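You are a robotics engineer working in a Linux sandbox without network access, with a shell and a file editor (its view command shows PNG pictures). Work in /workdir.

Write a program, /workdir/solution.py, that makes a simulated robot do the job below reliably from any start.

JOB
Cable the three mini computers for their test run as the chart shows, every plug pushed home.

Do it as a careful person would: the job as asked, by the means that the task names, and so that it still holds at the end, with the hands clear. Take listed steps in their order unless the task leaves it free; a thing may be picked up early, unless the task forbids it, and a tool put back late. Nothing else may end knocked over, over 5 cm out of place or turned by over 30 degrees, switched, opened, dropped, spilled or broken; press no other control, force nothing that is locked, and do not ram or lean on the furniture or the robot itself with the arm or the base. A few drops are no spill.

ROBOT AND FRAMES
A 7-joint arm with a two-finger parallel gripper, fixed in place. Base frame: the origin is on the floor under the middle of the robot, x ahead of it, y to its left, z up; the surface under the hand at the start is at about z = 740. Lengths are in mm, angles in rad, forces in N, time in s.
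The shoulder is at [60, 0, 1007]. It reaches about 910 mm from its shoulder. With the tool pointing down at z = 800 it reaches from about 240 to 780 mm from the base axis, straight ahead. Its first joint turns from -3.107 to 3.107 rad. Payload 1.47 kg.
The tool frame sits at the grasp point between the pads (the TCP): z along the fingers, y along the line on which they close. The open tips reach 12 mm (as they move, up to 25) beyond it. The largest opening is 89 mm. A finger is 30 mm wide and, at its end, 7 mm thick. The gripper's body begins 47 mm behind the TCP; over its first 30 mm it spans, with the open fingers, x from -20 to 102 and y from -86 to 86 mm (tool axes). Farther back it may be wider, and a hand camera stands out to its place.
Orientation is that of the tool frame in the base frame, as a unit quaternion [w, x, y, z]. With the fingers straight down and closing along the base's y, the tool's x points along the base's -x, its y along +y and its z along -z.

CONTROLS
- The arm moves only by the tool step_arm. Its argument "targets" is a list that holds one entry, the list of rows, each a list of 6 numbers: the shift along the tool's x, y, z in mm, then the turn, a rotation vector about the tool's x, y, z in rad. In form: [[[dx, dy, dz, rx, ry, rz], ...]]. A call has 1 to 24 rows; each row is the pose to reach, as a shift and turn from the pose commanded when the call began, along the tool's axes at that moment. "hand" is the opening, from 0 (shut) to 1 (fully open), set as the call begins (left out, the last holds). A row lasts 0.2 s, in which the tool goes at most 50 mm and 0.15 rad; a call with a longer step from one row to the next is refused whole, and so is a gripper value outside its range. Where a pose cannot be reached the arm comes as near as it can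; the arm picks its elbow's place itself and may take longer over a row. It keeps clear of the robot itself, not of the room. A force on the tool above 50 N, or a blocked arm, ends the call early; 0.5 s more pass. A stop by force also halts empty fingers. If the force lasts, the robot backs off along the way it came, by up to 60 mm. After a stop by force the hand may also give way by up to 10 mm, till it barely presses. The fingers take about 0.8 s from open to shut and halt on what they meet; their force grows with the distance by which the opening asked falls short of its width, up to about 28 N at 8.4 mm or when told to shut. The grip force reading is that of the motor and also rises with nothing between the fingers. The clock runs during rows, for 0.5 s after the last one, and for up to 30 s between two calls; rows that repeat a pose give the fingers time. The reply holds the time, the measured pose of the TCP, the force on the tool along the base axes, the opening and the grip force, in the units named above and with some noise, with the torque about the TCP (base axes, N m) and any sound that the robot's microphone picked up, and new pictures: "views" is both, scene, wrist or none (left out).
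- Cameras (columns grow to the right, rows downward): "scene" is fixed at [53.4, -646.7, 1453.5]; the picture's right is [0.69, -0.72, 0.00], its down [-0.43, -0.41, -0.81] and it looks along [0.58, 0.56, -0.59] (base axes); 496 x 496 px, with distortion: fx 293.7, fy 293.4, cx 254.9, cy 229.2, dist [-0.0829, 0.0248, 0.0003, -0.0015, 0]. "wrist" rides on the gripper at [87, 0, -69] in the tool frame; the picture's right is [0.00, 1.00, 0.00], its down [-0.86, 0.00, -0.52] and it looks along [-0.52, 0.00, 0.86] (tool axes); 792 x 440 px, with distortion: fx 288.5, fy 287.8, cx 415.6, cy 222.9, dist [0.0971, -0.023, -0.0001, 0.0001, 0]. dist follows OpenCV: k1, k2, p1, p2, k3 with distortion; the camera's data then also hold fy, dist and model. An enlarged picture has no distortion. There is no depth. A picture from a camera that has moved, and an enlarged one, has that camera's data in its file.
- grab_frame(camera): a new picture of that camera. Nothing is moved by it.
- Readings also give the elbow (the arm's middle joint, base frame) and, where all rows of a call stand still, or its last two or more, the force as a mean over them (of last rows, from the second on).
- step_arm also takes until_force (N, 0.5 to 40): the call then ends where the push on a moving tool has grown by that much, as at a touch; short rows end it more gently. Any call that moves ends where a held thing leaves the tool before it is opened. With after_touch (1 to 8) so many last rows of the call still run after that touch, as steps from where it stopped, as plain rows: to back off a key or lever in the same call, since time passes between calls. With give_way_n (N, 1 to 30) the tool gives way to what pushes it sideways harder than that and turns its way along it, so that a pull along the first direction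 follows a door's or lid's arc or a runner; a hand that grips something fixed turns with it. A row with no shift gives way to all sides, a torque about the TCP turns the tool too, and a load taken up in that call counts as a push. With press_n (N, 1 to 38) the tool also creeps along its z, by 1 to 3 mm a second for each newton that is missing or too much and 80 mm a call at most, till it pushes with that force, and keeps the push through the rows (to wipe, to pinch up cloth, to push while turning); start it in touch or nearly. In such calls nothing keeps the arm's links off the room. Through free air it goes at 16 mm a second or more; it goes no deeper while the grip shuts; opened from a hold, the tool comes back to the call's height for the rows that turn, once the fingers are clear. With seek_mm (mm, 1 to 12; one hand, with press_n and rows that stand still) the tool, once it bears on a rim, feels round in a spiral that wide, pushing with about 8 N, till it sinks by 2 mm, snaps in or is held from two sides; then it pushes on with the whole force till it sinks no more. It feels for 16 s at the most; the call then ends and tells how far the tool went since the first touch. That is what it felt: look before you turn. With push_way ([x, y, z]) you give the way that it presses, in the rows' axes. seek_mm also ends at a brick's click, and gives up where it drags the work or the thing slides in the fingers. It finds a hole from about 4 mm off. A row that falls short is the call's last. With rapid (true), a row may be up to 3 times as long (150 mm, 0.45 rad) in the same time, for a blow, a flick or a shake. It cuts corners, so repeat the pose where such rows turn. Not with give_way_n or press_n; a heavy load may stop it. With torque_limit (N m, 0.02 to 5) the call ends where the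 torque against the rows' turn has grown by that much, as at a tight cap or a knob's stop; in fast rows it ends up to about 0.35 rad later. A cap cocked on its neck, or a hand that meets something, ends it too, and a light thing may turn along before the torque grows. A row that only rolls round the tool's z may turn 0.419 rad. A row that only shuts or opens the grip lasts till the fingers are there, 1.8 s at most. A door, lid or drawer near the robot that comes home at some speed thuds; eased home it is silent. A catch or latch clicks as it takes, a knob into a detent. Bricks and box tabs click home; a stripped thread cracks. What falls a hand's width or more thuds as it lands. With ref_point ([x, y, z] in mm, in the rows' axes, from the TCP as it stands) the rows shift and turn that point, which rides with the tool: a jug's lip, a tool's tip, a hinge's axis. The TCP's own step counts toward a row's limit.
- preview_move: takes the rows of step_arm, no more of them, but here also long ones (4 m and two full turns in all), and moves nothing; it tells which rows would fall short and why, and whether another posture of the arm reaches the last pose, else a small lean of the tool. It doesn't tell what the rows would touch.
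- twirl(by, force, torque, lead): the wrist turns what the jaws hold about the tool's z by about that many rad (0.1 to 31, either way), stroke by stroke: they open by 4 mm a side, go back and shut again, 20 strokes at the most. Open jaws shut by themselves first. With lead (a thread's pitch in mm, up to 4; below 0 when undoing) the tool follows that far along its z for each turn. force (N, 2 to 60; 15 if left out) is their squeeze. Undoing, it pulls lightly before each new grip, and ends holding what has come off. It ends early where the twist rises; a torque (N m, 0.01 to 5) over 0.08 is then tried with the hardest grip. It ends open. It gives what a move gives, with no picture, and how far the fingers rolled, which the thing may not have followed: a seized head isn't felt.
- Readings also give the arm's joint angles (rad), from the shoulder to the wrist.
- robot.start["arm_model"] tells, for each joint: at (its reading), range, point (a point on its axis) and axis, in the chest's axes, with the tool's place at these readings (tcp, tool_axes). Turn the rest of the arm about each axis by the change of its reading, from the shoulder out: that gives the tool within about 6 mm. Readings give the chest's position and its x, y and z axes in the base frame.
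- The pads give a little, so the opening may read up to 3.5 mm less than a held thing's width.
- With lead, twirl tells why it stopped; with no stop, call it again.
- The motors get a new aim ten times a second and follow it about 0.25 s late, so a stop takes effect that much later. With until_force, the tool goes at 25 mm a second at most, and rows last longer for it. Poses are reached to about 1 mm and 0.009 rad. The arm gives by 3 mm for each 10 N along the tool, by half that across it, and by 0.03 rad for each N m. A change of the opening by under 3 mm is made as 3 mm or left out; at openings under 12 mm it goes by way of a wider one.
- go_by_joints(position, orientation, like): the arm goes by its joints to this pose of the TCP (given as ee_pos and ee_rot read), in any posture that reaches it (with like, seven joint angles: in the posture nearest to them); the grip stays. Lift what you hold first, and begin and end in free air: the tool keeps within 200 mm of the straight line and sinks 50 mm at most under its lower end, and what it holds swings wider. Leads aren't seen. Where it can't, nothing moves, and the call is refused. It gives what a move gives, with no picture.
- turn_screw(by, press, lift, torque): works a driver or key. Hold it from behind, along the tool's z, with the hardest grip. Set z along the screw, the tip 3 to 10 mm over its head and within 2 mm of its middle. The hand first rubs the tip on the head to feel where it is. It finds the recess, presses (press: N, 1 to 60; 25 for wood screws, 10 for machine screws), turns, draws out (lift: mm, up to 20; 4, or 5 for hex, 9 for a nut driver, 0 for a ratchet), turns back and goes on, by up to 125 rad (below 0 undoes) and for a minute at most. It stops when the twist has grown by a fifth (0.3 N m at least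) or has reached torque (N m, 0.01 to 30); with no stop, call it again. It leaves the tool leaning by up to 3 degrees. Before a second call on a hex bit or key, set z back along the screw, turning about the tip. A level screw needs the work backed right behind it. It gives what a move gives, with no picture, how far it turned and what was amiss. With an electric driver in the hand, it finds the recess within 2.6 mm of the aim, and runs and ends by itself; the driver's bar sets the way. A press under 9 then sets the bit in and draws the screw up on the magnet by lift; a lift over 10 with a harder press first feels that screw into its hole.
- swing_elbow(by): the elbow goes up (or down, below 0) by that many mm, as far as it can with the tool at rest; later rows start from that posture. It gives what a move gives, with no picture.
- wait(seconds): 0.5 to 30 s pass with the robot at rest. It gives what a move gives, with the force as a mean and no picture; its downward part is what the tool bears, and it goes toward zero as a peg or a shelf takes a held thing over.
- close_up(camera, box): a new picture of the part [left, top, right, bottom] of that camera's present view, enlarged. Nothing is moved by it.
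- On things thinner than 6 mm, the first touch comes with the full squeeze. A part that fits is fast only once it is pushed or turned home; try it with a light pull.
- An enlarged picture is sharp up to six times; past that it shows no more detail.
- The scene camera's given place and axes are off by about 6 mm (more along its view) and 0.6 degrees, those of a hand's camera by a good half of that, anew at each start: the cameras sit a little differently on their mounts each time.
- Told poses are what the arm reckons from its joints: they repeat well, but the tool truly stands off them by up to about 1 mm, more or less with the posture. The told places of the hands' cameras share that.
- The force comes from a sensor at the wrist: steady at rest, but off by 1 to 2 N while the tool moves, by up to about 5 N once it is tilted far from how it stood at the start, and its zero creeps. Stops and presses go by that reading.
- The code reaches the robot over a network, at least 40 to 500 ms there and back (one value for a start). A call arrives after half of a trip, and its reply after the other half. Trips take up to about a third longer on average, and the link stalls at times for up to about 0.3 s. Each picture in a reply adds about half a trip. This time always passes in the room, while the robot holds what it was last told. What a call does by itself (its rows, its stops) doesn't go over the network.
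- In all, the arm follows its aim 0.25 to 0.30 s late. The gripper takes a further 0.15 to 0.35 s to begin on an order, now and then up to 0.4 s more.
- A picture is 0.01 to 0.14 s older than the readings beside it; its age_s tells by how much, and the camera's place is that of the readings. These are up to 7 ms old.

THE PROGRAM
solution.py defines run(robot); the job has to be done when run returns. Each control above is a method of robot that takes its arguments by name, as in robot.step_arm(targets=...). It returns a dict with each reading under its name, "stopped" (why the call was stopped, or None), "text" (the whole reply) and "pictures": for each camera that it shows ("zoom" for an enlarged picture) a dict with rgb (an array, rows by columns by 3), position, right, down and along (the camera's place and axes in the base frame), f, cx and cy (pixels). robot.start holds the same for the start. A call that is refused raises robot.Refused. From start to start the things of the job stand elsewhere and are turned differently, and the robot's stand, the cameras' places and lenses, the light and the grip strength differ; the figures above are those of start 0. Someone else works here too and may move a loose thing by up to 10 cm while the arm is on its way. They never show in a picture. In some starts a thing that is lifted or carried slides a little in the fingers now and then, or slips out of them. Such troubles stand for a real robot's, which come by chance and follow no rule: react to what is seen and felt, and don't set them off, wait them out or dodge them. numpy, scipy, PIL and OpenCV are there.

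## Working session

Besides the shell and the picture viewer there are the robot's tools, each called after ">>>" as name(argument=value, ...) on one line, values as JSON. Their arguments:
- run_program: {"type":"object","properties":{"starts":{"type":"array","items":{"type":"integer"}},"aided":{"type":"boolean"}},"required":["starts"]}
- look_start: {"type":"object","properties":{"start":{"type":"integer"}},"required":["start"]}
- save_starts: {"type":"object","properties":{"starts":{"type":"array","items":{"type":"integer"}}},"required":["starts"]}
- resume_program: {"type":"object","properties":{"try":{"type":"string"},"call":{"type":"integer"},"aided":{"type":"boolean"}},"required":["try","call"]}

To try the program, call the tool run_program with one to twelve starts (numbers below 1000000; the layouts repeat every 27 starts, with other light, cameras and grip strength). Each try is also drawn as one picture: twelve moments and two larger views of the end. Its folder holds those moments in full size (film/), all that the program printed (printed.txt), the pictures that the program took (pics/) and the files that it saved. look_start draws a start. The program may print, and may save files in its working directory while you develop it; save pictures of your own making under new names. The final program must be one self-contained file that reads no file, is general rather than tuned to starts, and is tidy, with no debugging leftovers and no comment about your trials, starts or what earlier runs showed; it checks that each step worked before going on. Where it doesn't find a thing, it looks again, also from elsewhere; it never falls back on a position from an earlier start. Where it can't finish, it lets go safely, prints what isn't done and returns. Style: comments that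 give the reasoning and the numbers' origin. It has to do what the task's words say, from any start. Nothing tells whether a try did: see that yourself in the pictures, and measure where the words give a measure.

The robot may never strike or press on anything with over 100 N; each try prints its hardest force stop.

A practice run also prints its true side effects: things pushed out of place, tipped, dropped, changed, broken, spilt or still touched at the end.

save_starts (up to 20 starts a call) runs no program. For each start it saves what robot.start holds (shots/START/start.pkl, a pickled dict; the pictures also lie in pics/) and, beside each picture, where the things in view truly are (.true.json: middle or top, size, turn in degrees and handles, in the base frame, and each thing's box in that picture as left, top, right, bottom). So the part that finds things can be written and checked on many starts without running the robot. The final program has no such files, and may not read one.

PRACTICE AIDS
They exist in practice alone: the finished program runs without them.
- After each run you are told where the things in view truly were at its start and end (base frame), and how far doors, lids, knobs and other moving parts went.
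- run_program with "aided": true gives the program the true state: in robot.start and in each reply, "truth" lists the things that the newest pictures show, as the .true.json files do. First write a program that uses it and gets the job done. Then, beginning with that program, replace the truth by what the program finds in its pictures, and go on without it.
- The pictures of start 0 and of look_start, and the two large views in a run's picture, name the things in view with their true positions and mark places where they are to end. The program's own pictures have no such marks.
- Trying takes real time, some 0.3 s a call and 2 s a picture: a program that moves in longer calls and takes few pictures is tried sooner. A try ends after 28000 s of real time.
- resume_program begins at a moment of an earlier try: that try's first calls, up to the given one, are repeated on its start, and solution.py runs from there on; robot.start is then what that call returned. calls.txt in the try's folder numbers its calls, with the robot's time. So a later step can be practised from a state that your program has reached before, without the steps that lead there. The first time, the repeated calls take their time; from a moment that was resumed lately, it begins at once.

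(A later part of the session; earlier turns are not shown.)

```bash
cd /workdir/my; cat off.py; cat base.py; cat ../solution.py; ls ../ ../runs
```

```text
# offline harness: execute the src files into one namespace
import glob,pickle,os,sys,time
_src=''.join(open(f).read() for f in sorted(glob.glob('/workdir/my/src/*.py')))
exec(compile(_src,'src','exec'))
np.set_printoptions(suppress=True,precision=2,linewidth=200)
S7=(10,18,23,12,3,20,25,4,22,8,13,24)
PAL=np.array([(90,90,90),(235,235,235),(0,200,230),(40,40,220),(40,170,40),(220,90,30),(0,0,0)],np.uint8)
def load7(st):
    s,log=pickle.load(open(f'/workdir/runs/007_start{st}/log.pkl','rb'))
    mount=ArmModel(s); V=[View(r,mount) for t,r in log if t in('over','cal')]
    rail=Rail.find(V[0],740.); g=rail.state[:2].copy(); ok=rail.calibrate(V,mount); assert ok
    views=[View(r,mount).label(rail) for t,r in log if t=='survey']
    T=[]
    for t,r in log:
        for q in r['truth']:
            if 'plug' in q['name'] and not any(np.linalg.norm(np.array(q['centre'])-o['centre'])<5 for o in T): T.append(q)
    return rail,mount,views,T,g
def topview(sc,k=2):
    c=sc.cells; occ=c>BENCH; top=c.shape[2]-1-occ[...,::-1].argmax(-1)
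    lab=np.where(occ.any(-1),np.take_along_axis(c,top[...,None],-1)[...,0],np.where(sc.well_seen,1,0))
    im=PAL[lab].astype(float); h=np.where(occ.any(-1),top,0)[...,None]/30.
    im=(im*(1-h)+h*np.array([255,0,255])).astype(np.uint8)
    im=cv2.resize(im[::-1,::-1],None,fx=k,fy=k,interpolation=cv2.INTER_NEAREST)
    def px(p):
        p=np.asarray(p,float); i=(p[...,:2]-sc.origin[:2])/sc.CELL[:2]
        return np.stack([(c.shape[1]-0.5-i[...,1])*k,(c.shape[0]-0.5-i[...,0])*k],-1).round().astype(np.int32)
    return im,px
def drawplug(im,px,p,col=(255,0,255),txt=None):
    h=p.half; c=np.array([(1,1),(1,-1),(-1,-1),(-1,1)])*h[:2]@p.axes[:,:2].T+p.centre
    cv2.polylines(im,[px(c)],True,col,1); cv2.line(im,tuple(map(int,px(p.centre))),tuple(map(int,px(p.centre+24*p.axes[:,0]))),col,1)
    cv2.putText(im,txt or '%.2f'%p.score,tuple(map(int,px(p.centre+32*p.axes[:,0])+[-12,0])),0,0.4,col,1)
def truthplug(q):
    col={'yel':YELLOW,'red':RED,'gre':GREEN,'blu':BLUE,'bla':BLACK}[q['name'][:3]]
    a=np.radians(q['yaw']+90); c=np.array(q['centre'])+heading(a)*(12-KIND[col].nose)/2
    return col,c,a
def crop(v,p,half=45,k=3):
    u=v.project(p.centre if hasattr(p,'centre') else np.array(p,float)); M=np.array([[k,0,k*(half-u[0])],[0,k,k*(half-u[1])]],float); n=2*half*k
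    a=cv2.warpAffine(v.rgb[...,::-1],M,(n,n),flags=cv2.INTER_NEAREST); b=cv2.warpAffine(PAL[v.labels],M,(n,n),flags=cv2.INTER_NEAREST)
    if hasattr(p,'centre'):
        for q in v.project(p.outline(v.position)[0])@M[:,:2].T+M[:,2]:
            for im in(a,b): cv2.circle(im,tuple(map(int,q.round())),1,(255,0,255),-1)
    return np.vstack([a,b])
def nearviews(views,c,n=6):
    c=np.array(c,float)
    return sorted((v for v in views if v.sample(v.labels,c[None,None],0)),key=lambda v:np.linalg.norm(v.position-c))[:n]
import numpy as np, cv2, pickle, time
from scipy.spatial.transform import Rotation as Rot

def qmat(q):
    return Rot.from_quat([q[1], q[2], q[3], q[0]]).as_matrix()

def tool_rot(yaw=0.0, tilt=0.0, roll=0.0):
    R0 = np.diag([-1.0, 1.0, -1.0])
    return Rot.from_euler('ZYX', [yaw, -tilt, roll]).as_matrix() @ R0

class Arm:
    def __init__(s, robot):
        s.r = robot; s.last = robot.start
    @property
    def p(s): return np.array(s.last['ee_pos'], float)
    @property
    def R(s): return qmat(s.last['ee_rot'])
    def rows(s, p, R, step=40., rstep=0.12):
        d = s.R.T @ (np.array(p, float) - s.p)
        w = Rot.from_matrix(s.R.T @ R).as_rotvec()
        n = int(max(1, np.ceil(np.linalg.norm(d) / step), np.ceil(np.linalg.norm(w) / rstep)))
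        return [[*map(float, d * k / n), *map(float, w * k / n)] for k in range(1, n + 1)]
    def go(s, p, R=None, step=40., hold=1, **kw):
        R = s.R if R is None else R
        while True:
            rows = s.rows(p, R, step)
            if len(rows) + hold <= 24:
                s.last = s.r.step_arm(targets=[rows + rows[-1:] * hold], **kw)
                return s.last
            s.last = s.r.step_arm(targets=[rows[:20]], **{k: v for k, v in kw.items() if k != 'views'})
            if s.last['stopped']: return s.last
    def hand(s, mm, **kw):
        s.last = s.r.step_arm(targets=[[[0] * 6]], hand=float(np.clip(mm / 89., 0, 1)), **kw)
        return s.last
import numpy as np, cv2, pickle, time
from scipy.spatial.transform import Rotation as Rot

def qmat(q):
    return Rot.from_quat([q[1], q[2], q[3], q[0]]).as_matrix()

def tool_rot(yaw=0.0, tilt=0.0, roll=0.0):
    R0 = np.diag([-1.0, 1.0, -1.0])
    return Rot.from_euler('ZYX', [yaw, -tilt, roll]).as_matrix() @ R0

class Arm:
    def __init__(s, robot):
        s.r = robot; s.last = robot.start
    @property
    def p(s): return np.array(s.last['ee_pos'], float)
    @property
    def R(s): return qmat(s.last['ee_rot'])
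    def rows(s, p, R, step=40., rstep=0.12):
        d = s.R.T @ (np.array(p, float) - s.p)
        w = Rot.from_matrix(s.R.T @ R).as_rotvec()
        n = int(max(1, np.ceil(np.linalg.norm(d) / step), np.ceil(np.linalg.norm(w) / rstep)))
        return [[*map(float, d * k / n), *map(float, w * k / n)] for k in range(1, n + 1)]
    def go(s, p, R=None, step=40., hold=1, **kw):
        R = s.R if R is None else R
        while True:
            rows = s.rows(p, R, step)
            if len(rows) + hold <= 24:
                s.last = s.r.step_arm(targets=[rows + rows[-1:] * hold], **kw)
                return s.last
            s.last = s.r.step_arm(targets=[rows[:20]], **{k: v for k, v in kw.items() if k != 'views'})
            if s.last['stopped']: return s.last
    def hand(s, mm, **kw):
        s.last = s.r.step_arm(targets=[[[0] * 6]], hand=float(np.clip(mm / 89., 0, 1)), **kw)
        return s.last
import numpy as np
from scipy.spatial.transform import Rotation as Rot
class Kin:
    def __init__(s,start):
        m=start['arm_model']; s.at=np.array(m['at']); s.lo,s.hi=np.array(m['range']).T
        C=np.array(start['chest axes']).T; o=np.array(start['chest position'])
        s.pt=np.array(m['point'])@C.T+o; s.ax=np.array(m['axis'])@C.T; s.ax/=np.linalg.norm(s.ax,axis=1)[:,None]
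        s.tcp=C@m['tcp']+o; s.R=C@np.array(m['tool_axes']).T
    def fk(s,q):
        R=np.eye(3); t=np.zeros(3); P=[];A=[]
        Q=Rot.from_rotvec(s.ax*(q-s.at)[:,None]).as_matrix()
        for k in range(7):
            P.append(R@s.pt[k]+t); A.append(R@s.ax[k])
            t=t+R@(s.pt[k]-Q[k]@s.pt[k]); R=R@Q[k]
        return R@s.tcp+t,R@s.R,np.array(P),np.array(A)
    def ik(s,p,R,q,margin=0.05,n=80):
        q=np.array(q,float); lo=s.lo+margin; hi=s.hi-margin
        for _ in range(n):
            t,T,P,A=s.fk(q)
            e=np.r_[p-t,200*Rot.from_matrix(R@T.T).as_rotvec()]
            if np.linalg.norm(e)<0.3: return q
            J=np.vstack([np.cross(A,t-P).T,200*A.T])
            free=np.ones(7)
            for _ in range(3):
                Jf=J*free
                dq=Jf.T@np.linalg.solve(Jf@Jf.T+25*np.eye(6),e)
                bad=((q<=lo)&(dq<0))|((q>=hi)&(dq>0))
                if not bad.any(): break
                free[bad]=0
            q=np.clip(q+dq*min(1,0.3/(abs(dq).max()+1e-9)),lo,hi)
        return None
def run(robot):
    a = Arm(robot); K = Kin(robot.start)
    def jgo(sg, p, R):
        phi = np.arctan2(p[1], p[0])
        seed = np.array([phi + 0.6 * sg, 0.6, -0.7 * sg, 1.9, 0.5 * sg, 0.9, 2.6 * sg])
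        q = K.ik(np.array(p), R, seed)
        x, y, z, w = Rot.from_matrix(R).as_quat()
        a.last = robot.go_by_joints(position=list(map(float, p)), orientation=[w, x, y, z], like=list(map(float, q)))
    log = []
    def shot(tag, p, R, **kw):
        r = a.go(p, R, views='wrist', hold=2, **kw)
        log.append((tag, {k: v for k, v in r.items()}))
        print(tag, p, (a.p - p).round(1), r['joint angles'], r['stopped'])
    sg = np.sign(a.last['joint angles'][6])
    shot('over', [380, 0, 1000], tool_rot(0, 0.6))
    pic = a.last['pictures']['wrist']
    T = [t for t in robot.start['truth'] + a.last['truth'] if 'plug' in t['name']]
    # rough rail place from the green box
    hsv = cv2.cvtColor(pic['rgb'], cv2.COLOR_RGB2HSV)
    m = ((hsv[..., 0] > 45) & (hsv[..., 0] < 85) & (hsv[..., 1] > 90)).astype(np.uint8); m[270:] = 0
    m = cv2.morphologyEx(m, cv2.MORPH_OPEN, np.ones((7, 7), np.uint8))
    n, l, st, ce = cv2.connectedComponentsWithStats(m); k = 1 + np.argmax(st[1:, 4])
    u, v = st[k, 0] + st[k, 2] / 2, st[k, 1]
    d = pic['along'] + pic['right'] * (u - pic['cx']) / pic['f'] + pic['down'] * (v - pic['cy']) / pic['f']
    G = pic['position'] + d * (767 - pic['position'][2]) / d[2]; fx, gy = G[:2]; print('green', G)
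    def aim(target, dist, yaw, tilt, roll=0):
        R = tool_rot(yaw, tilt, roll)
        look = R @ [-0.45, 0, 0.89]
        return list(np.array(target) - dist * look - R @ [87, 0, -69]), R
    def side(s):
        if np.sign(a.last['joint angles'][6]) != s:
            a.go([430, 0, 950], tool_rot()); jgo(s, [430, -100 * s, 950], tool_rot())
    for s in (sg, -sg):
        side(s)
        y0 = gy + (200 if s < 0 else -130)
        for yaw, tilt, roll, dist in ((0, 0.5, 0, 230), (0.7 * s, 0.3, 0, 230), (0, 0.0, 0, 230), (0, 0.3, 0.45, 230), (0, 0.3, -0.45, 230)):
            p, R = aim([fx, y0, 790], dist, yaw, tilt, roll); shot('cal', p, R)
        ys = (400, 250, 100) if s < 0 else (-50, -200, -350)
        for j, y in enumerate(ys):
            for x in ((fx - 60, fx - 240) if j % 2 == 0 else (fx - 240, fx - 60)):
                shot('survey', [x - 30, np.clip(gy + y, -420, 420), 900], tool_rot())
    shot('shut', [fx - 300, 100 * -a.last['joint angles'][6] / 3, 900], tool_rot(), hand=0)
    a.go(a.p * [1, 1, 0] + [0, 0, 780]); r = a.go(a.p - [0, 0, 25], step=2, hold=0, until_force=3); print('table', r['ee_pos'])
    a.go(a.p + [0, 0, 100])
    pickle.dump((robot.start, log), open('log.pkl', 'wb'))
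../:
my
pics
runs
shots
solution.py
start0

../runs:
002_start1
004_start0
005_start0
006_start0
007_start10
007_start12
007_start13
007_start18
007_start20
007_start22
007_start23
007_start24
007_start25
007_start3
007_start4
007_start8
```

```bash
cd /workdir/my; cat t.py; cat t4.py; cat t5.py; cat mont.py; ls ../runs/006_start0 ../runs/005_start0; head -c 5000 ../runs/006_start0/printed.txt; cat ../runs/006_start0/calls.txt | head -80
```

```text
from off import *
ims=[]
for st in map(int,sys.argv[1:]):
    t0=time.time(); rail,mount,views,T,g=load7(st); t1=time.time()
    f=rail.face(0); y=rail.state[1]
    sc=Scene(views,rail,(f-420,y-470),(f,y+480)); t2=time.time()
    P=[p for c in COLOURS for p in sc.find_plugs(c)]; t3=time.time()
    print(st,'guess err',g-rail.state[:2],'n',len(P),'times',np.diff([t0,t1,t2,t3]))
    im,px=topview(sc,1.5 if len(sys.argv)>3 else 2)
    for p in P: drawplug(im,px,p)
    E=[]
    for q in T:
        col,c,a=truthplug(q); m=[p for p in P if p.colour==col and np.linalg.norm(p.centre-c)<12]
        if not m: print('  MISSED',q['name'],q['centre']); continue
        p=m[0]; e=np.r_[(p.centre-c)@frame(a),np.degrees([wrap(p.yaw-a),abs(p.pitch),p.roll]),p.score]
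        E.append(e)
        if abs(e[:3]).max()>2 or abs(e[3])>4 or abs(e[4]-abs(90-q['tilt']))>5 or p.score<0.6: print('  ',q['name'],e,q['tilt'],q['foot_top_z'])
    print('  mean',np.mean(E,0),'sd',np.std(E,0)); ims.append(im)
from mont import mont
mont(ims,'a.png',2)
from off import *
from mont import mont
ims=[]
for st in S7:
    rail,mount,views,T,g=load7(st); f=rail.face(0); y=rail.state[1]
    sc=Scene(views,rail,(f-430,y-480),(f+40,y+490)); im,px=topview(sc,1.4)
    out=[]; t=time.time()
    for c in COLOURS:
        P=sorted(sc.find_plugs(c),key=lambda p:-p.centre[1])
        for p in P: drawplug(im,px,p)
        for i in range(0,len(P),2):
            O=[q for q in P if q is not P[i]]; R=sc.trace(P[i],O); o=np.argsort([r[0] for r in R]); path=R[o[0]][1]
            L=np.linalg.norm(np.diff(np.r_[path,[O[o[0]].tail]],axis=0),axis=1).sum()
            out.append('%d/%.1f%s'%(L,R[o[0]][0],'(%.0f)'%R[o[1]][0] if len(o)>1 else ''))
            cv2.polylines(im,[px(path)],False,(255,255,0),1)
    print(st,' '.join(out),round(time.time()-t,1)); ims.append(im)
mont([ims[i] for i in (4,6,7,8,10,11)],'a.png',2)
from off import *
s,log=pickle.load(open('/workdir/runs/007_start4/log.pkl','rb')); m=ArmModel(s); print(m.limits)
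def elbow(q):
    J=m.forward(q)[2]; axes,shift=np.eye(3),np.zeros(3)
    for k,(point,step) in enumerate(zip(m.points,turn(m.axes*(q-m.zero)[:,None]))):
        if k==3: return axes@point+shift
        shift,axes=shift+axes@(point-step@point),axes@step
for p in ((400,0,765),(520,150,765),(620,-100,765),(560,300,811),(660,300,811)):
    phi=np.arctan2(p[1],p[0])
    for d in (0,0.35,0.6,0.9):
        q=m.inverse(np.array(p),tool_frame(phi-d),[phi+.6,.6,-.7,1.9,.5,.9,2.6])
        print(p,d,q,None if q is None else elbow(q).round())
for p in ((660,-446,811),(660,-400,811),(660,-350,811),(660,420,811),(650,-410,765)):
    phi=np.arctan2(p[1],p[0]); sg=-np.sign(phi)
    print(p,[ (t,None if q is None else q[3].round(2)) for t in (0,.08,.16,.24) for q in [m.inverse(np.array(p),tool_frame(0,t),[phi+.6*sg,.6,-.7*sg,1.9,.5*sg,.9,2.6*sg])]])
import sys, cv2, numpy as np, os
def mont(files, out, cols=2, scale=1.0, rot=False, label=True):
    ims=[]
    for f in files:
        im=cv2.imread(f) if isinstance(f,str) else f
        if rot: im=im[::-1,::-1].copy()
        if scale!=1: im=cv2.resize(im,None,fx=scale,fy=scale,interpolation=cv2.INTER_AREA)
        if label and isinstance(f,str): cv2.putText(im,os.path.basename(f)[:-4],(3,14),0,0.5,(255,0,255),1)
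        ims.append(im)
    H=max(i.shape[0] for i in ims); W=max(i.shape[1] for i in ims)
    rows=(len(ims)+cols-1)//cols
    M=np.zeros((rows*H,cols*W,3),np.uint8)
    for k,i in enumerate(ims): M[k//cols*H:k//cols*H+i.shape[0],k%cols*W:k%cols*W+i.shape[1]]=i
    cv2.imwrite(out,M)
if __name__=='__main__':
    mont(sys.argv[4:],sys.argv[1],int(sys.argv[2]),float(sys.argv[3]))
../runs/005_start0:
calls.txt
film
film.png
pics
printed.txt
solution.py

../runs/006_start0:
calls.txt
film
film.png
pics
printed.txt
solution.py
red N1 [([570.0, 158.0, 746.0], -79.0, 90, [740.0, 753.0]), ([578.0, 117.0, 746.0], -79.0, 90, [740.0, 753.0])]
down | clock: 6.6; ee_pos: [562.7, 156.2, 768.3]; force: [-0.1, -0.3, 0.7]; opening: 25.2; finger_force: 0.0
grip | clock: 8.2; ee_pos: [562.6, 156.3, 768.4]; force: [0.0, -0.4, 0.9]; mean force: [0.16, -0.35, 0.8]; opening: 15.1; finger_force: 28.1
carry | clock: 12.2; ee_pos: [631.6, 198.2, 826.6]; force: [-0.3, -0.3, 0.0]; opening: 15.1; finger_force: 27.6
front | clock: 13.6; ee_pos: [642.4, 197.9, 811.7]; force: [0.0, -0.2, 0.2]; opening: 15.1; finger_force: 28.1
    [([650.0, 198.0, 790.0], -91.0, 90, [783.0, 797.0]), ([597.0, 106.0, 746.0], -124.0, 90, [740.0, 753.0])]
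touch | clock: 16.4; ee_pos: [648.2, 197.9, 810.3]; force: [-0.1, -0.3, -1.1]; opening: 14.9; finger_force: 28.1; stopped in row 8: the force on the tool changed by as much as was asked; the commanded pose now lies on the row's line, as far along as the tool got
seek | clock: 20.0; ee_pos: [659.0, 198.7, 810.7]; force: [-1.2, -0.2, -1.1]; mean force: [-12.05, -1.61, 1.72]; opening: 14.9; finger_force: 28.0; the tool went since the first touch: [6.8, 0.2, 0.4]; stopped in row 10: it sank and bears again, or is held from two sides; the commanded pose is now the measured one
    rel home [ 1.1  0.7 -1. ]
pull | clock: 21.7; ee_pos: [659.0, 198.7, 810.7]; force: [-0.6, -0.4, -0.1]; opening: 14.9; finger_force: 28.3; stopped in row 4: the force on the tool changed by as much as was asked; the commanded pose now lies on the row's line, as far along as the tool got
    [([665.0, 199.0, 789.0], -90.0, 88, [781.0, 796.0]), ([604.0, 101.0, 746.0], -128.0, 90, [740.0, 753.0])]
red Rn [([604.0, 101.0, 746.0], -128.0, 90, [740.0, 753.0])]
down | clock: 32.3; ee_pos: [598.5, 106.3, 768.0]; force: [0.4, 0.0, 0.4]; opening: 25.9; finger_force: 0.0
grip | clock: 33.7; ee_pos: [598.3, 106.3, 767.8]; force: [0.4, 0.1, 0.5]; mean force: [0.31, 0.05, 0.58]; opening: 14.9; finger_force: 28.6
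carry | clock: 37.7; ee_pos: [631.7, 71.8, 825.5]; force: [-0.2, 0.1, 0.1]; opening: 15.1; finger_force: 27.8
front | clock: 39.0; ee_pos: [641.8, 70.5, 812.0]; force: [0.2, -0.5, 0.6]; opening: 15.1; finger_force: 27.8
    [([665.0, 199.0, 789.0], -90.0, 89, [781.0, 796.0]), ([650.0, 70.0, 791.0], -90.0, 90, [784.0, 797.0])]
touch | clock: 42.0; ee_pos: [648.0, 71.3, 810.0]; force: [0.6, 0.9, -2.6]; opening: 15.1; finger_force: 27.8; stopped in row 9: the force on the tool changed by as much as was asked; the commanded pose now lies on the row's line, as far along as the tool got
seek | clock: 45.2; ee_pos: [656.9, 71.8, 810.4]; force: [-0.5, 0.0, -1.6]; mean force: [-9.08, -0.19, 0.7]; opening: 14.9; finger_force: 28.0; the tool went since the first touch: [6.0, 0.2, 0.2]; stopped in row 10: it sank and bears again, or is held from two sides; the commanded pose is now the measured one
    rel home [-1.   0.8 -1.3]
pull | clock: 46.9; ee_pos: [656.8, 71.8, 810.3]; force: [-0.6, -0.4, 0.2]; opening: 14.9; finger_force: 28.2; stopped in row 4: the force on the tool changed by as much as was asked; the commanded pose now lies on the row's line, as far along as the tool got
    [([665.0, 198.0, 788.0], -90.0, 89, [781.0, 795.0]), ([664.0, 71.0, 789.0], -90.0, 88, [781.0, 796.0])]
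green N2 [([604.0, 23.0, 746.0], -96.0, 90, [740.0, 753.0]), ([600.0, -19.0, 746.0], -96.0, 90, [740.0, 753.0])]
down | clock: 58.3; ee_pos: [596.4, 23.8, 767.8]; force: [0.0, -0.4, 0.3]; opening: 25.9; finger_force: 0.0
grip | clock: 59.7; ee_pos: [596.4, 23.8, 767.9]; force: [-0.2, -0.2, 0.3]; mean force: [-0.1, -0.23, 0.38]; opening: 15.1; finger_force: 28.0
carry | clock: 64.5; ee_pos: [630.1, 161.6, 826.8]; force: [0.0, -0.1, 0.7]; opening: 14.9; finger_force: 27.8
front | clock: 65.8; ee_pos: [643.3, 162.2, 811.3]; force: [0.1, -0.2, 0.3]; opening: 14.9; finger_force: 27.9
    [([652.0, 162.0, 790.0], -90.0, 90, [783.0, 797.0]), ([604.0, -19.0, 746.0], -128.0, 90, [740.0, 753.0])]
touch | clock: 68.4; ee_pos: [648.1, 162.6, 810.4]; force: [-0.7, 0.0, -0.5]; opening: 14.9; finger_force: 28.4; stopped in row 7: the force on the tool changed by as much as was asked; the commanded pose now lies on the row's line, as far along as the tool got
seek | clock: 72.4; ee_pos: [656.8, 163.3, 811.3]; force: [-2.8, -0.9, -0.1]; mean force: [-13.82, -1.16, 2.07]; opening: 14.9; finger_force: 27.6; the tool went since the first touch: [6.7, 0.6, 1.0]; stopped in row 10: it sank and bears again, or is held from two sides; the commanded pose is now the measured one
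    rel home [-1.1  1.3 -0.4]
pull | clock: 74.1; ee_pos: [656.7, 163.3, 811.1]; force: [-1.4, -0.6, 0.3]; opening: 14.9; finger_force: 27.9; stopped in row 4: the force on the tool changed by as much as was asked; the commanded pose now lies on the row's line, as far along as the tool got
    [([663.0, 163.0, 789.0], -91.0, 88, [781.0, 796.0]), ([604.0, -18.0, 746.0], -132.0, 90, [740.0, 753.0])]
green Gn [([604.0, -18.0, 746.0], -132.0,1 1.9 s step_arm
2 3.8 s step_arm
3 6.6 s step_arm
4 8.2 s step_arm
5 10.0 s step_arm
6 12.2 s step_arm
7 13.6 s step_arm
8 16.4 s step_arm
9 20.0 s step_arm
10 21.7 s step_arm
11 23.1 s step_arm
12 24.9 s step_arm
13 27.1 s step_arm
14 29.5 s step_arm
15 32.3 s step_arm
16 33.7 s step_arm
17 35.5 s step_arm
18 37.7 s step_arm
19 39.0 s step_arm
20 42.0 s step_arm
21 45.2 s step_arm
22 46.9 s step_arm
23 48.3 s step_arm
24 50.1 s step_arm
25 53.4 s step_arm
26 55.5 s step_arm
27 58.3 s step_arm
28 59.7 s step_arm
29 61.5 s step_arm
30 64.5 s step_arm
31 65.8 s step_arm
32 68.4 s step_arm
33 72.4 s step_arm
34 74.1 s step_arm
35 75.5 s step_arm
36 77.3 s step_arm
37 80.1 s step_arm
38 82.7 s step_arm
39 85.4 s step_arm
40 86.8 s step_arm
41 88.6 s step_arm
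42 91.0 s step_arm
43 92.4 s step_arm
44 95.1 s step_arm
45 98.7 s step_arm
46 100.4 s step_arm
47 101.8 s step_arm
48 103.6 s step_arm
49 105.5 s step_arm
50 113.0 s go_by_joints
51 114.2 s step_arm
52 116.2 s step_arm
53 119.1 s step_arm
54 120.8 s step_arm
55 122.6 s step_arm
56 125.4 s step_arm
57 126.9 s step_arm
58 129.4 s step_arm
59 133.9 s step_arm
60 135.6 s step_arm
61 137.0 s step_arm
62 138.8 s step_arm
63 141.1 s step_arm
64 143.4 s step_arm
65 146.2 s step_arm
66 147.6 s step_arm
67 149.4 s step_arm
68 153.4 s step_arm
69 154.8 s step_arm
70 157.6 s step_arm
71 161.4 s step_arm
72 163.1 s step_arm
73 164.8 s step_arm
74 166.6 s step_arm
75 168.4 s step_arm
76 175.7 s go_by_joints
77 176.9 s step_arm
78 178.8 s step_arm
79 181.6 s step_arm
80 183.2 s step_arm
```

View /workdir/start0/pics/000_scene.png

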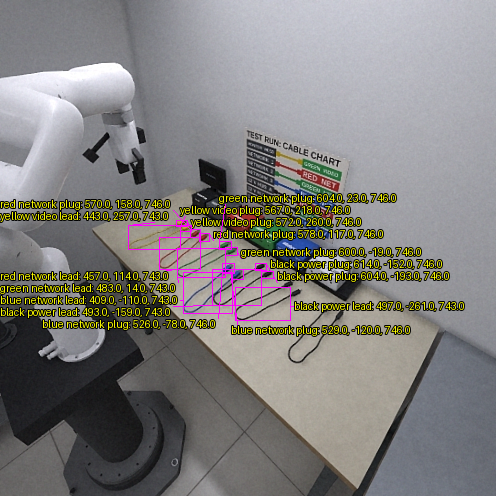

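View /workdir/my/a.png

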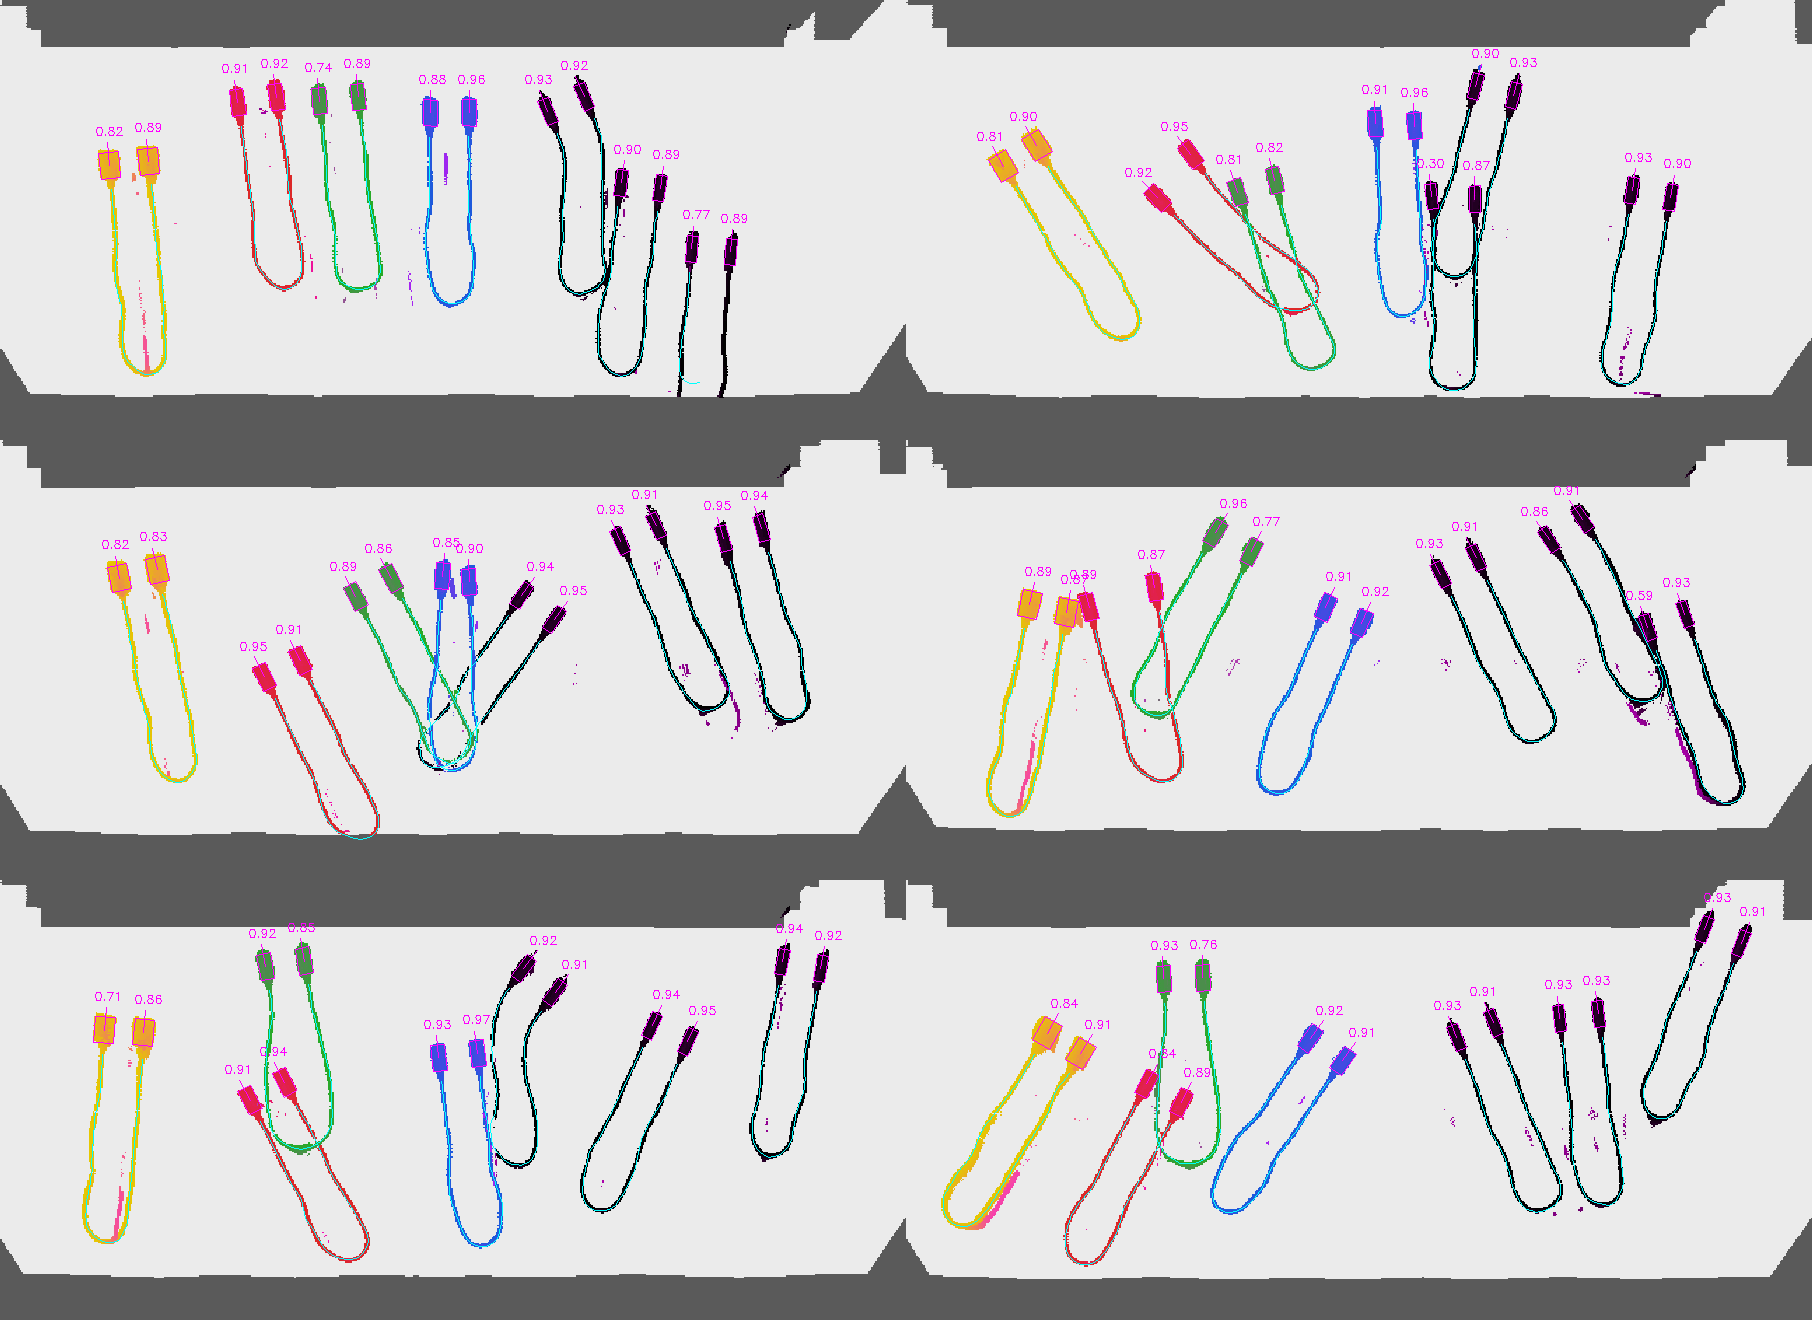

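```bash
cd /workdir/runs/006_start0; sed -n '/^def run/,$p' solution.py; tail -c 5000 printed.txt; ls film pics | head -60
```

```text
def run(robot):
    a = Arm(robot); K = Kin(robot.start)
    def branch(sg, p, R):
        if np.sign(a.last['joint angles'][6]) != sg:
            a.go([a.p[0], a.p[1], 950])
            phi = np.arctan2(p[1], p[0])
            seed = np.array([phi + 0.6 * sg, 0.6, -0.7 * sg, 1.9, 0.5 * sg, 0.9, 2.6 * sg])
            q = K.ik(np.array(p), R, seed)
            x, y, z, w = Rot.from_matrix(R).as_quat()
            a.last = robot.go_by_joints(position=list(map(float, p)), orientation=[w, x, y, z], like=list(map(float, q)))
            print('switch', q, a.last['text'])
    def plugs(nm, y):
        r = a.go([500, y, 950], tool_rot(), views='wrist')
        return [t for t in r['truth'] if t['name'].startswith(nm) and 'plug' in t['name'] and t['centre'][2] < 775]
    jobs = [('red', 'N1', 'Rn', 137, -1), ('green', 'N2', 'Gn', 2, -1), ('blue', 'Bn', 'N3', -100, 1), ('yellow', 'M', 'Gv', 240, -1),
            ('black', 'HC', 'Bp', -438, 1), ('black', 'HB', 'Gp', -293, 1), ('black', 'HA', 'Rp', -172, 1)]
    for nm, s1, s2, y0, sg in jobs:
        yl = y0
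        for k, s in enumerate((s1, s2)):
            branch(sg, [500, np.clip(yl, -300, 300), 950], tool_rot())
            P = plugs(nm, np.clip(yl, -350, 350))
            print(nm, s, [(t['centre'], t['yaw'], t['tilt'], t['foot_top_z']) for t in P])
            want = y0 + 21 * np.sign(SY[s1] - SY[s2]) * (1 if k == 0 else -1)
            t = min(P, key=lambda t: abs(t['centre'][1] - want))
            W, nose = dict(yellow=(21, 8), black=(12, 8)).get(nm, (15, 12))
            yaw = np.radians((t['yaw'] + 90 + 180) % 360 - 180); e = np.array([np.cos(yaw), np.sin(yaw), 0])
            body = np.array(t['centre']) + e * (12 - nose) / 2
            R = tool_rot(yaw, TILT)
            off = np.array([5.0, 0, 17.5])     # body middle in the tool frame is -x
            off[0] = -5.0
            g = body - R @ off
            g[2] = max(g[2], 740 + 0.7 + 25 * np.cos(TILT) + 15 * np.sin(TILT))
            off = R.T @ (body - g)
            a.go(g + [0, 0, 45], R, hand=(W + 10) / 89)
            r = a.go(g, R, step=10, until_force=5); show('down', r)
            r = a.hand(0); show('grip', r)
            a.go(g + [0, 0, 60], step=15)
            R = tool_rot(0, TILT)
            home = np.array([FACE - 14, SY[s] - 2, SZ]) - R @ off
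            r = a.go(home + [-nose - 15, 0, 15], R, step=15); show('carry', r)
            r = a.go(home + [-nose - 3, 0, 0], R, step=15, views='both'); show('front', r)
            print('   ', [(t['centre'], t['yaw'], t['tilt'], t['foot_top_z']) for t in r['truth'] if t['name'].startswith(nm) and 'plug' in t['name']])
            way = list(map(float, R.T @ [1, 0, 0]))
            r = a.go(home + [-nose + 4, 0, 0], R, step=1, hold=0, until_force=4); show('touch', r)
            r = a.last = robot.step_arm(targets=[[[0] * 6] * 10], press_n=30, seek_mm=4, push_way=way); show('seek', r); print('    rel home', (a.p - home).round(1))
            r = a.go(a.p + [-2, 0, 0], step=0.5, hold=0, until_force=3); show('pull', r)
            r = a.hand(W + 8)
            r = a.go(a.p + [0, 0, 50], step=15, views='both')
            print('   ', [(t['centre'], t['yaw'], t['tilt'], t['foot_top_z']) for t in r['truth'] if t['name'].startswith(nm) and 'plug' in t['name']])
    a.go([450, -50, 1050], tool_rot(), views='both', hand=1)
y as much as was asked; the commanded pose now lies on the row's line, as far along as the tool got
grip | clock: 388.1; ee_pos: [636.8, -190.3, 816.3]; force: [-0.2, -0.4, 0.4]; mean force: [-0.38, -0.24, 0.85]; opening: 0.0; finger_force: 22.4; stops so far: 2, the hardest at 50 N
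carry | clock: 391.3; ee_pos: [634.5, -127.3, 826.6]; force: [-0.4, -0.3, 0.7]; opening: 0.0; finger_force: 22.1; stops so far: 2, the hardest at 50 N
front | clock: 392.7; ee_pos: [647.4, -127.8, 811.5]; force: [0.1, -0.3, 0.3]; opening: 0.0; finger_force: 22.6; stops so far: 2, the hardest at 50 N
    [([646.0, -147.0, 746.0], -99.0, 90, [740.0, 752.0]), ([647.0, -190.0, 746.0], -98.0, 90, [740.0, 752.0])]
touch | clock: 395.2; ee_pos: [653.2, -127.5, 811.3]; force: [0.0, -0.3, 0.2]; opening: 0.0; finger_force: 21.9; stops so far: 2, the hardest at 50 N
seek | clock: 413.0; ee_pos: [661.4, -125.6, 811.7]; force: [-7.3, -2.2, -0.3]; mean force: [-7.84, -1.66, 0.48]; opening: 0.0; finger_force: 22.4; the tool went since the first touch: [0.0, 2.3, 0.1]; stops so far: 2, the hardest at 50 N
    rel home [3.5 1.9 0. ]
pull | clock: 414.6; ee_pos: [661.3, -125.1, 812.0]; force: [-4.3, -2.3, -1.0]; opening: 0.0; finger_force: 22.1; stops so far: 2, the hardest at 50 N
    [([646.0, -147.0, 746.0], -99.0, 90, [740.0, 752.0]), ([647.0, -190.0, 746.0], -98.0, 90, [740.0, 752.0])]
black HA [([646.0, -147.0, 746.0], -99.0, 90, [740.0, 752.0]), ([647.0, -190.0, 746.0], -98.0, 90, [740.0, 752.0])]
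down | clock: 423.9; ee_pos: [641.4, -189.5, 817.0]; force: [-2.2, 0.1, 3.9]; opening: 21.1; finger_force: 0.2; stops so far: 2, the hardest at 50 N; stopped in row 2: the force on the tool changed by as much as was asked; the commanded pose now lies on the row's line, as far along as the tool got
grip | clock: 425.1; ee_pos: [641.8, -190.0, 816.1]; force: [0.5, 0.0, 1.6]; mean force: [-0.59, 0.85, 2.95]; opening: 0.0; finger_force: 22.1; stops so far: 2, the hardest at 50 N
carry | clock: 429.1; ee_pos: [635.7, -312.9, 826.5]; force: [-0.3, -0.6, 0.7]; opening: 0.0; finger_force: 22.0; stops so far: 2, the hardest at 50 N
front | clock: 430.5; ee_pos: [647.2, -313.6, 811.1]; force: [-0.2, -0.2, 0.2]; opening: 0.0; finger_force: 22.1; stops so far: 2, the hardest at 50 N
    [([646.0, -147.0, 746.0], -99.0, 90, [740.0, 752.0]), ([647.0, -190.0, 746.0], -98.0, 90, [740.0, 752.0])]
touch | clock: 432.9; ee_pos: [653.5, -312.6, 812.5]; force: [0.1, -0.3, 0.1]; opening: 0.0; finger_force: 22.1; stops so far: 2, the hardest at 50 N
seek | clock: 450.8; ee_pos: [661.8, -315.6, 810.6]; force: [-11.2, -0.1, 4.5]; mean force: [-7.98, -0.68, 3.05]; opening: 0.0; finger_force: 22.0; the tool went since the first touch: [0.2, -2.7, -1.4]; stops so far: 2, the hardest at 50 N
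    rel home [ 3.9 -2.6 -1.1]
pull | clock: 452.4; ee_pos: [661.7, -315.2, 810.1]; force: [-4.6, -2.3, 2.0]; opening: 0.0; finger_force: 22.2; stops so far: 2, the hardest at 50 N
    [([646.0, -147.0, 746.0], -99.0, 90, [740.0, 752.0]), ([647.0, -190.0, 746.0], -98.0, 90, [740.0, 752.0])]
black Rp [([646.0, -147.0, 746.0], -99.0, 90, [740.0, 752.0]), ([647.0, -190.0, 746.0], -98.0, 90, [740.0, 752.0])]
down | clock: 463.6; ee_pos: [640.0, -145.9, 768.3]; force: [-0.1, -0.1, 0.0]; opening: 22.8; finger_force: 0.0; stops so far: 2, the hardest at 50 N
grip | clock: 465.0; ee_pos: [639.9, -146.0, 768.4]; force: [-0.1, 0.1, -0.1]; mean force: [-0.13, -0.11, -0.01]; opening: 12.0; finger_force: 28.1; stops so far: 2, the hardest at 50 N
carry | clock: 469.8; ee_pos: [634.5, -0.9, 825.7]; force: [0.1, -0.7, -0.1]; opening: 12.0; finger_force: 28.1; stops so far: 2, the hardest at 50 N
front | clock: 471.2; ee_pos: [647.4, -0.9, 811.4]; force: [-0.3, -0.2, 0.0]; opening: 12.0; finger_force: 28.3; stops so far: 2, the hardest at 50 N
    [([654.0, -1.0, 789.0], -90.0, 90, [783.0, 795.0]), ([658.0, -189.0, 746.0], -126.0, 90, [740.0, 752.0])]
touch | clock: 473.7; ee_pos: [650.9, -1.2, 811.2]; force: [0.0, 0.2, -0.1]; opening: 12.0; finger_force: 27.6; stops so far: 2, the hardest at 50 N; stopped in row 7: the force on the tool changed by as much as was asked; the commanded pose now lies on the row's line, as far along as the tool got
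seek | clock: 477.6; ee_pos: [661.0, -0.8, 811.8]; force: [-0.9, -0.3, -0.3]; mean force: [-12.32, -0.21, 2.44]; opening: 12.0; finger_force: 27.7; the tool went since the first touch: [9.0, 0.1, 0.8]; heard: snap; stops so far: 2, the hardest at 50 N; stopped in row 10: it sank and bears again, or is held from two sides; the commanded
    rel home [3.1 0.2 0.1]
pull | clock: 479.3; ee_pos: [660.9, -0.8, 811.8]; force: [-0.5, -0.5, 0.2]; opening: 12.0; finger_force: 27.8; stops so far: 2, the hardest at 50 N; stopped in row 4: the force on the tool changed by as much as was asked; the commanded pose now lies on the row's line, as far along as the tool got
    [([665.0, -1.0, 789.0], -90.0, 87, [782.0, 797.0]), ([658.0, -189.0, 746.0], -129.0, 90, [740.0, 752.0])]
film:
00_0s.png
01_32s.png
02_61s.png
03_104s.png
04_139s.png
05_185s.png
06_251s.png
07_316s.png
08_381s.png
09_430s.png
10_471s.png
11_487s.png

pics:
000_scene.json
000_scene.png
000_wrist.json
000_wrist.png
001_wrist.json
001_wrist.png
009_scene.json
009_scene.png
009_wrist.json
009_wrist.png
015_scene.json
015_scene.png
015_wrist.json
015_wrist.png
016_wrist.json
016_wrist.png
024_scene.json
024_scene.png
024_wrist.json
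024_wrist.png
030_scene.json
030_scene.png
030_wrist.json
030_wrist.png
031_wrist.json
031_wrist.png
039_scene.json
039_scene.png
039_wrist.json
039_wrist.png
045_scene.json
045_scene.png
045_wrist.json
045_wrist.png
046_wrist.json
046_wrist.png
054_scene.json
054_scene.png
054_wrist.json
054_wrist.png
060_scene.json
060_scene.png
060_wrist.json
060_wrist.png
064_wrist.json
```

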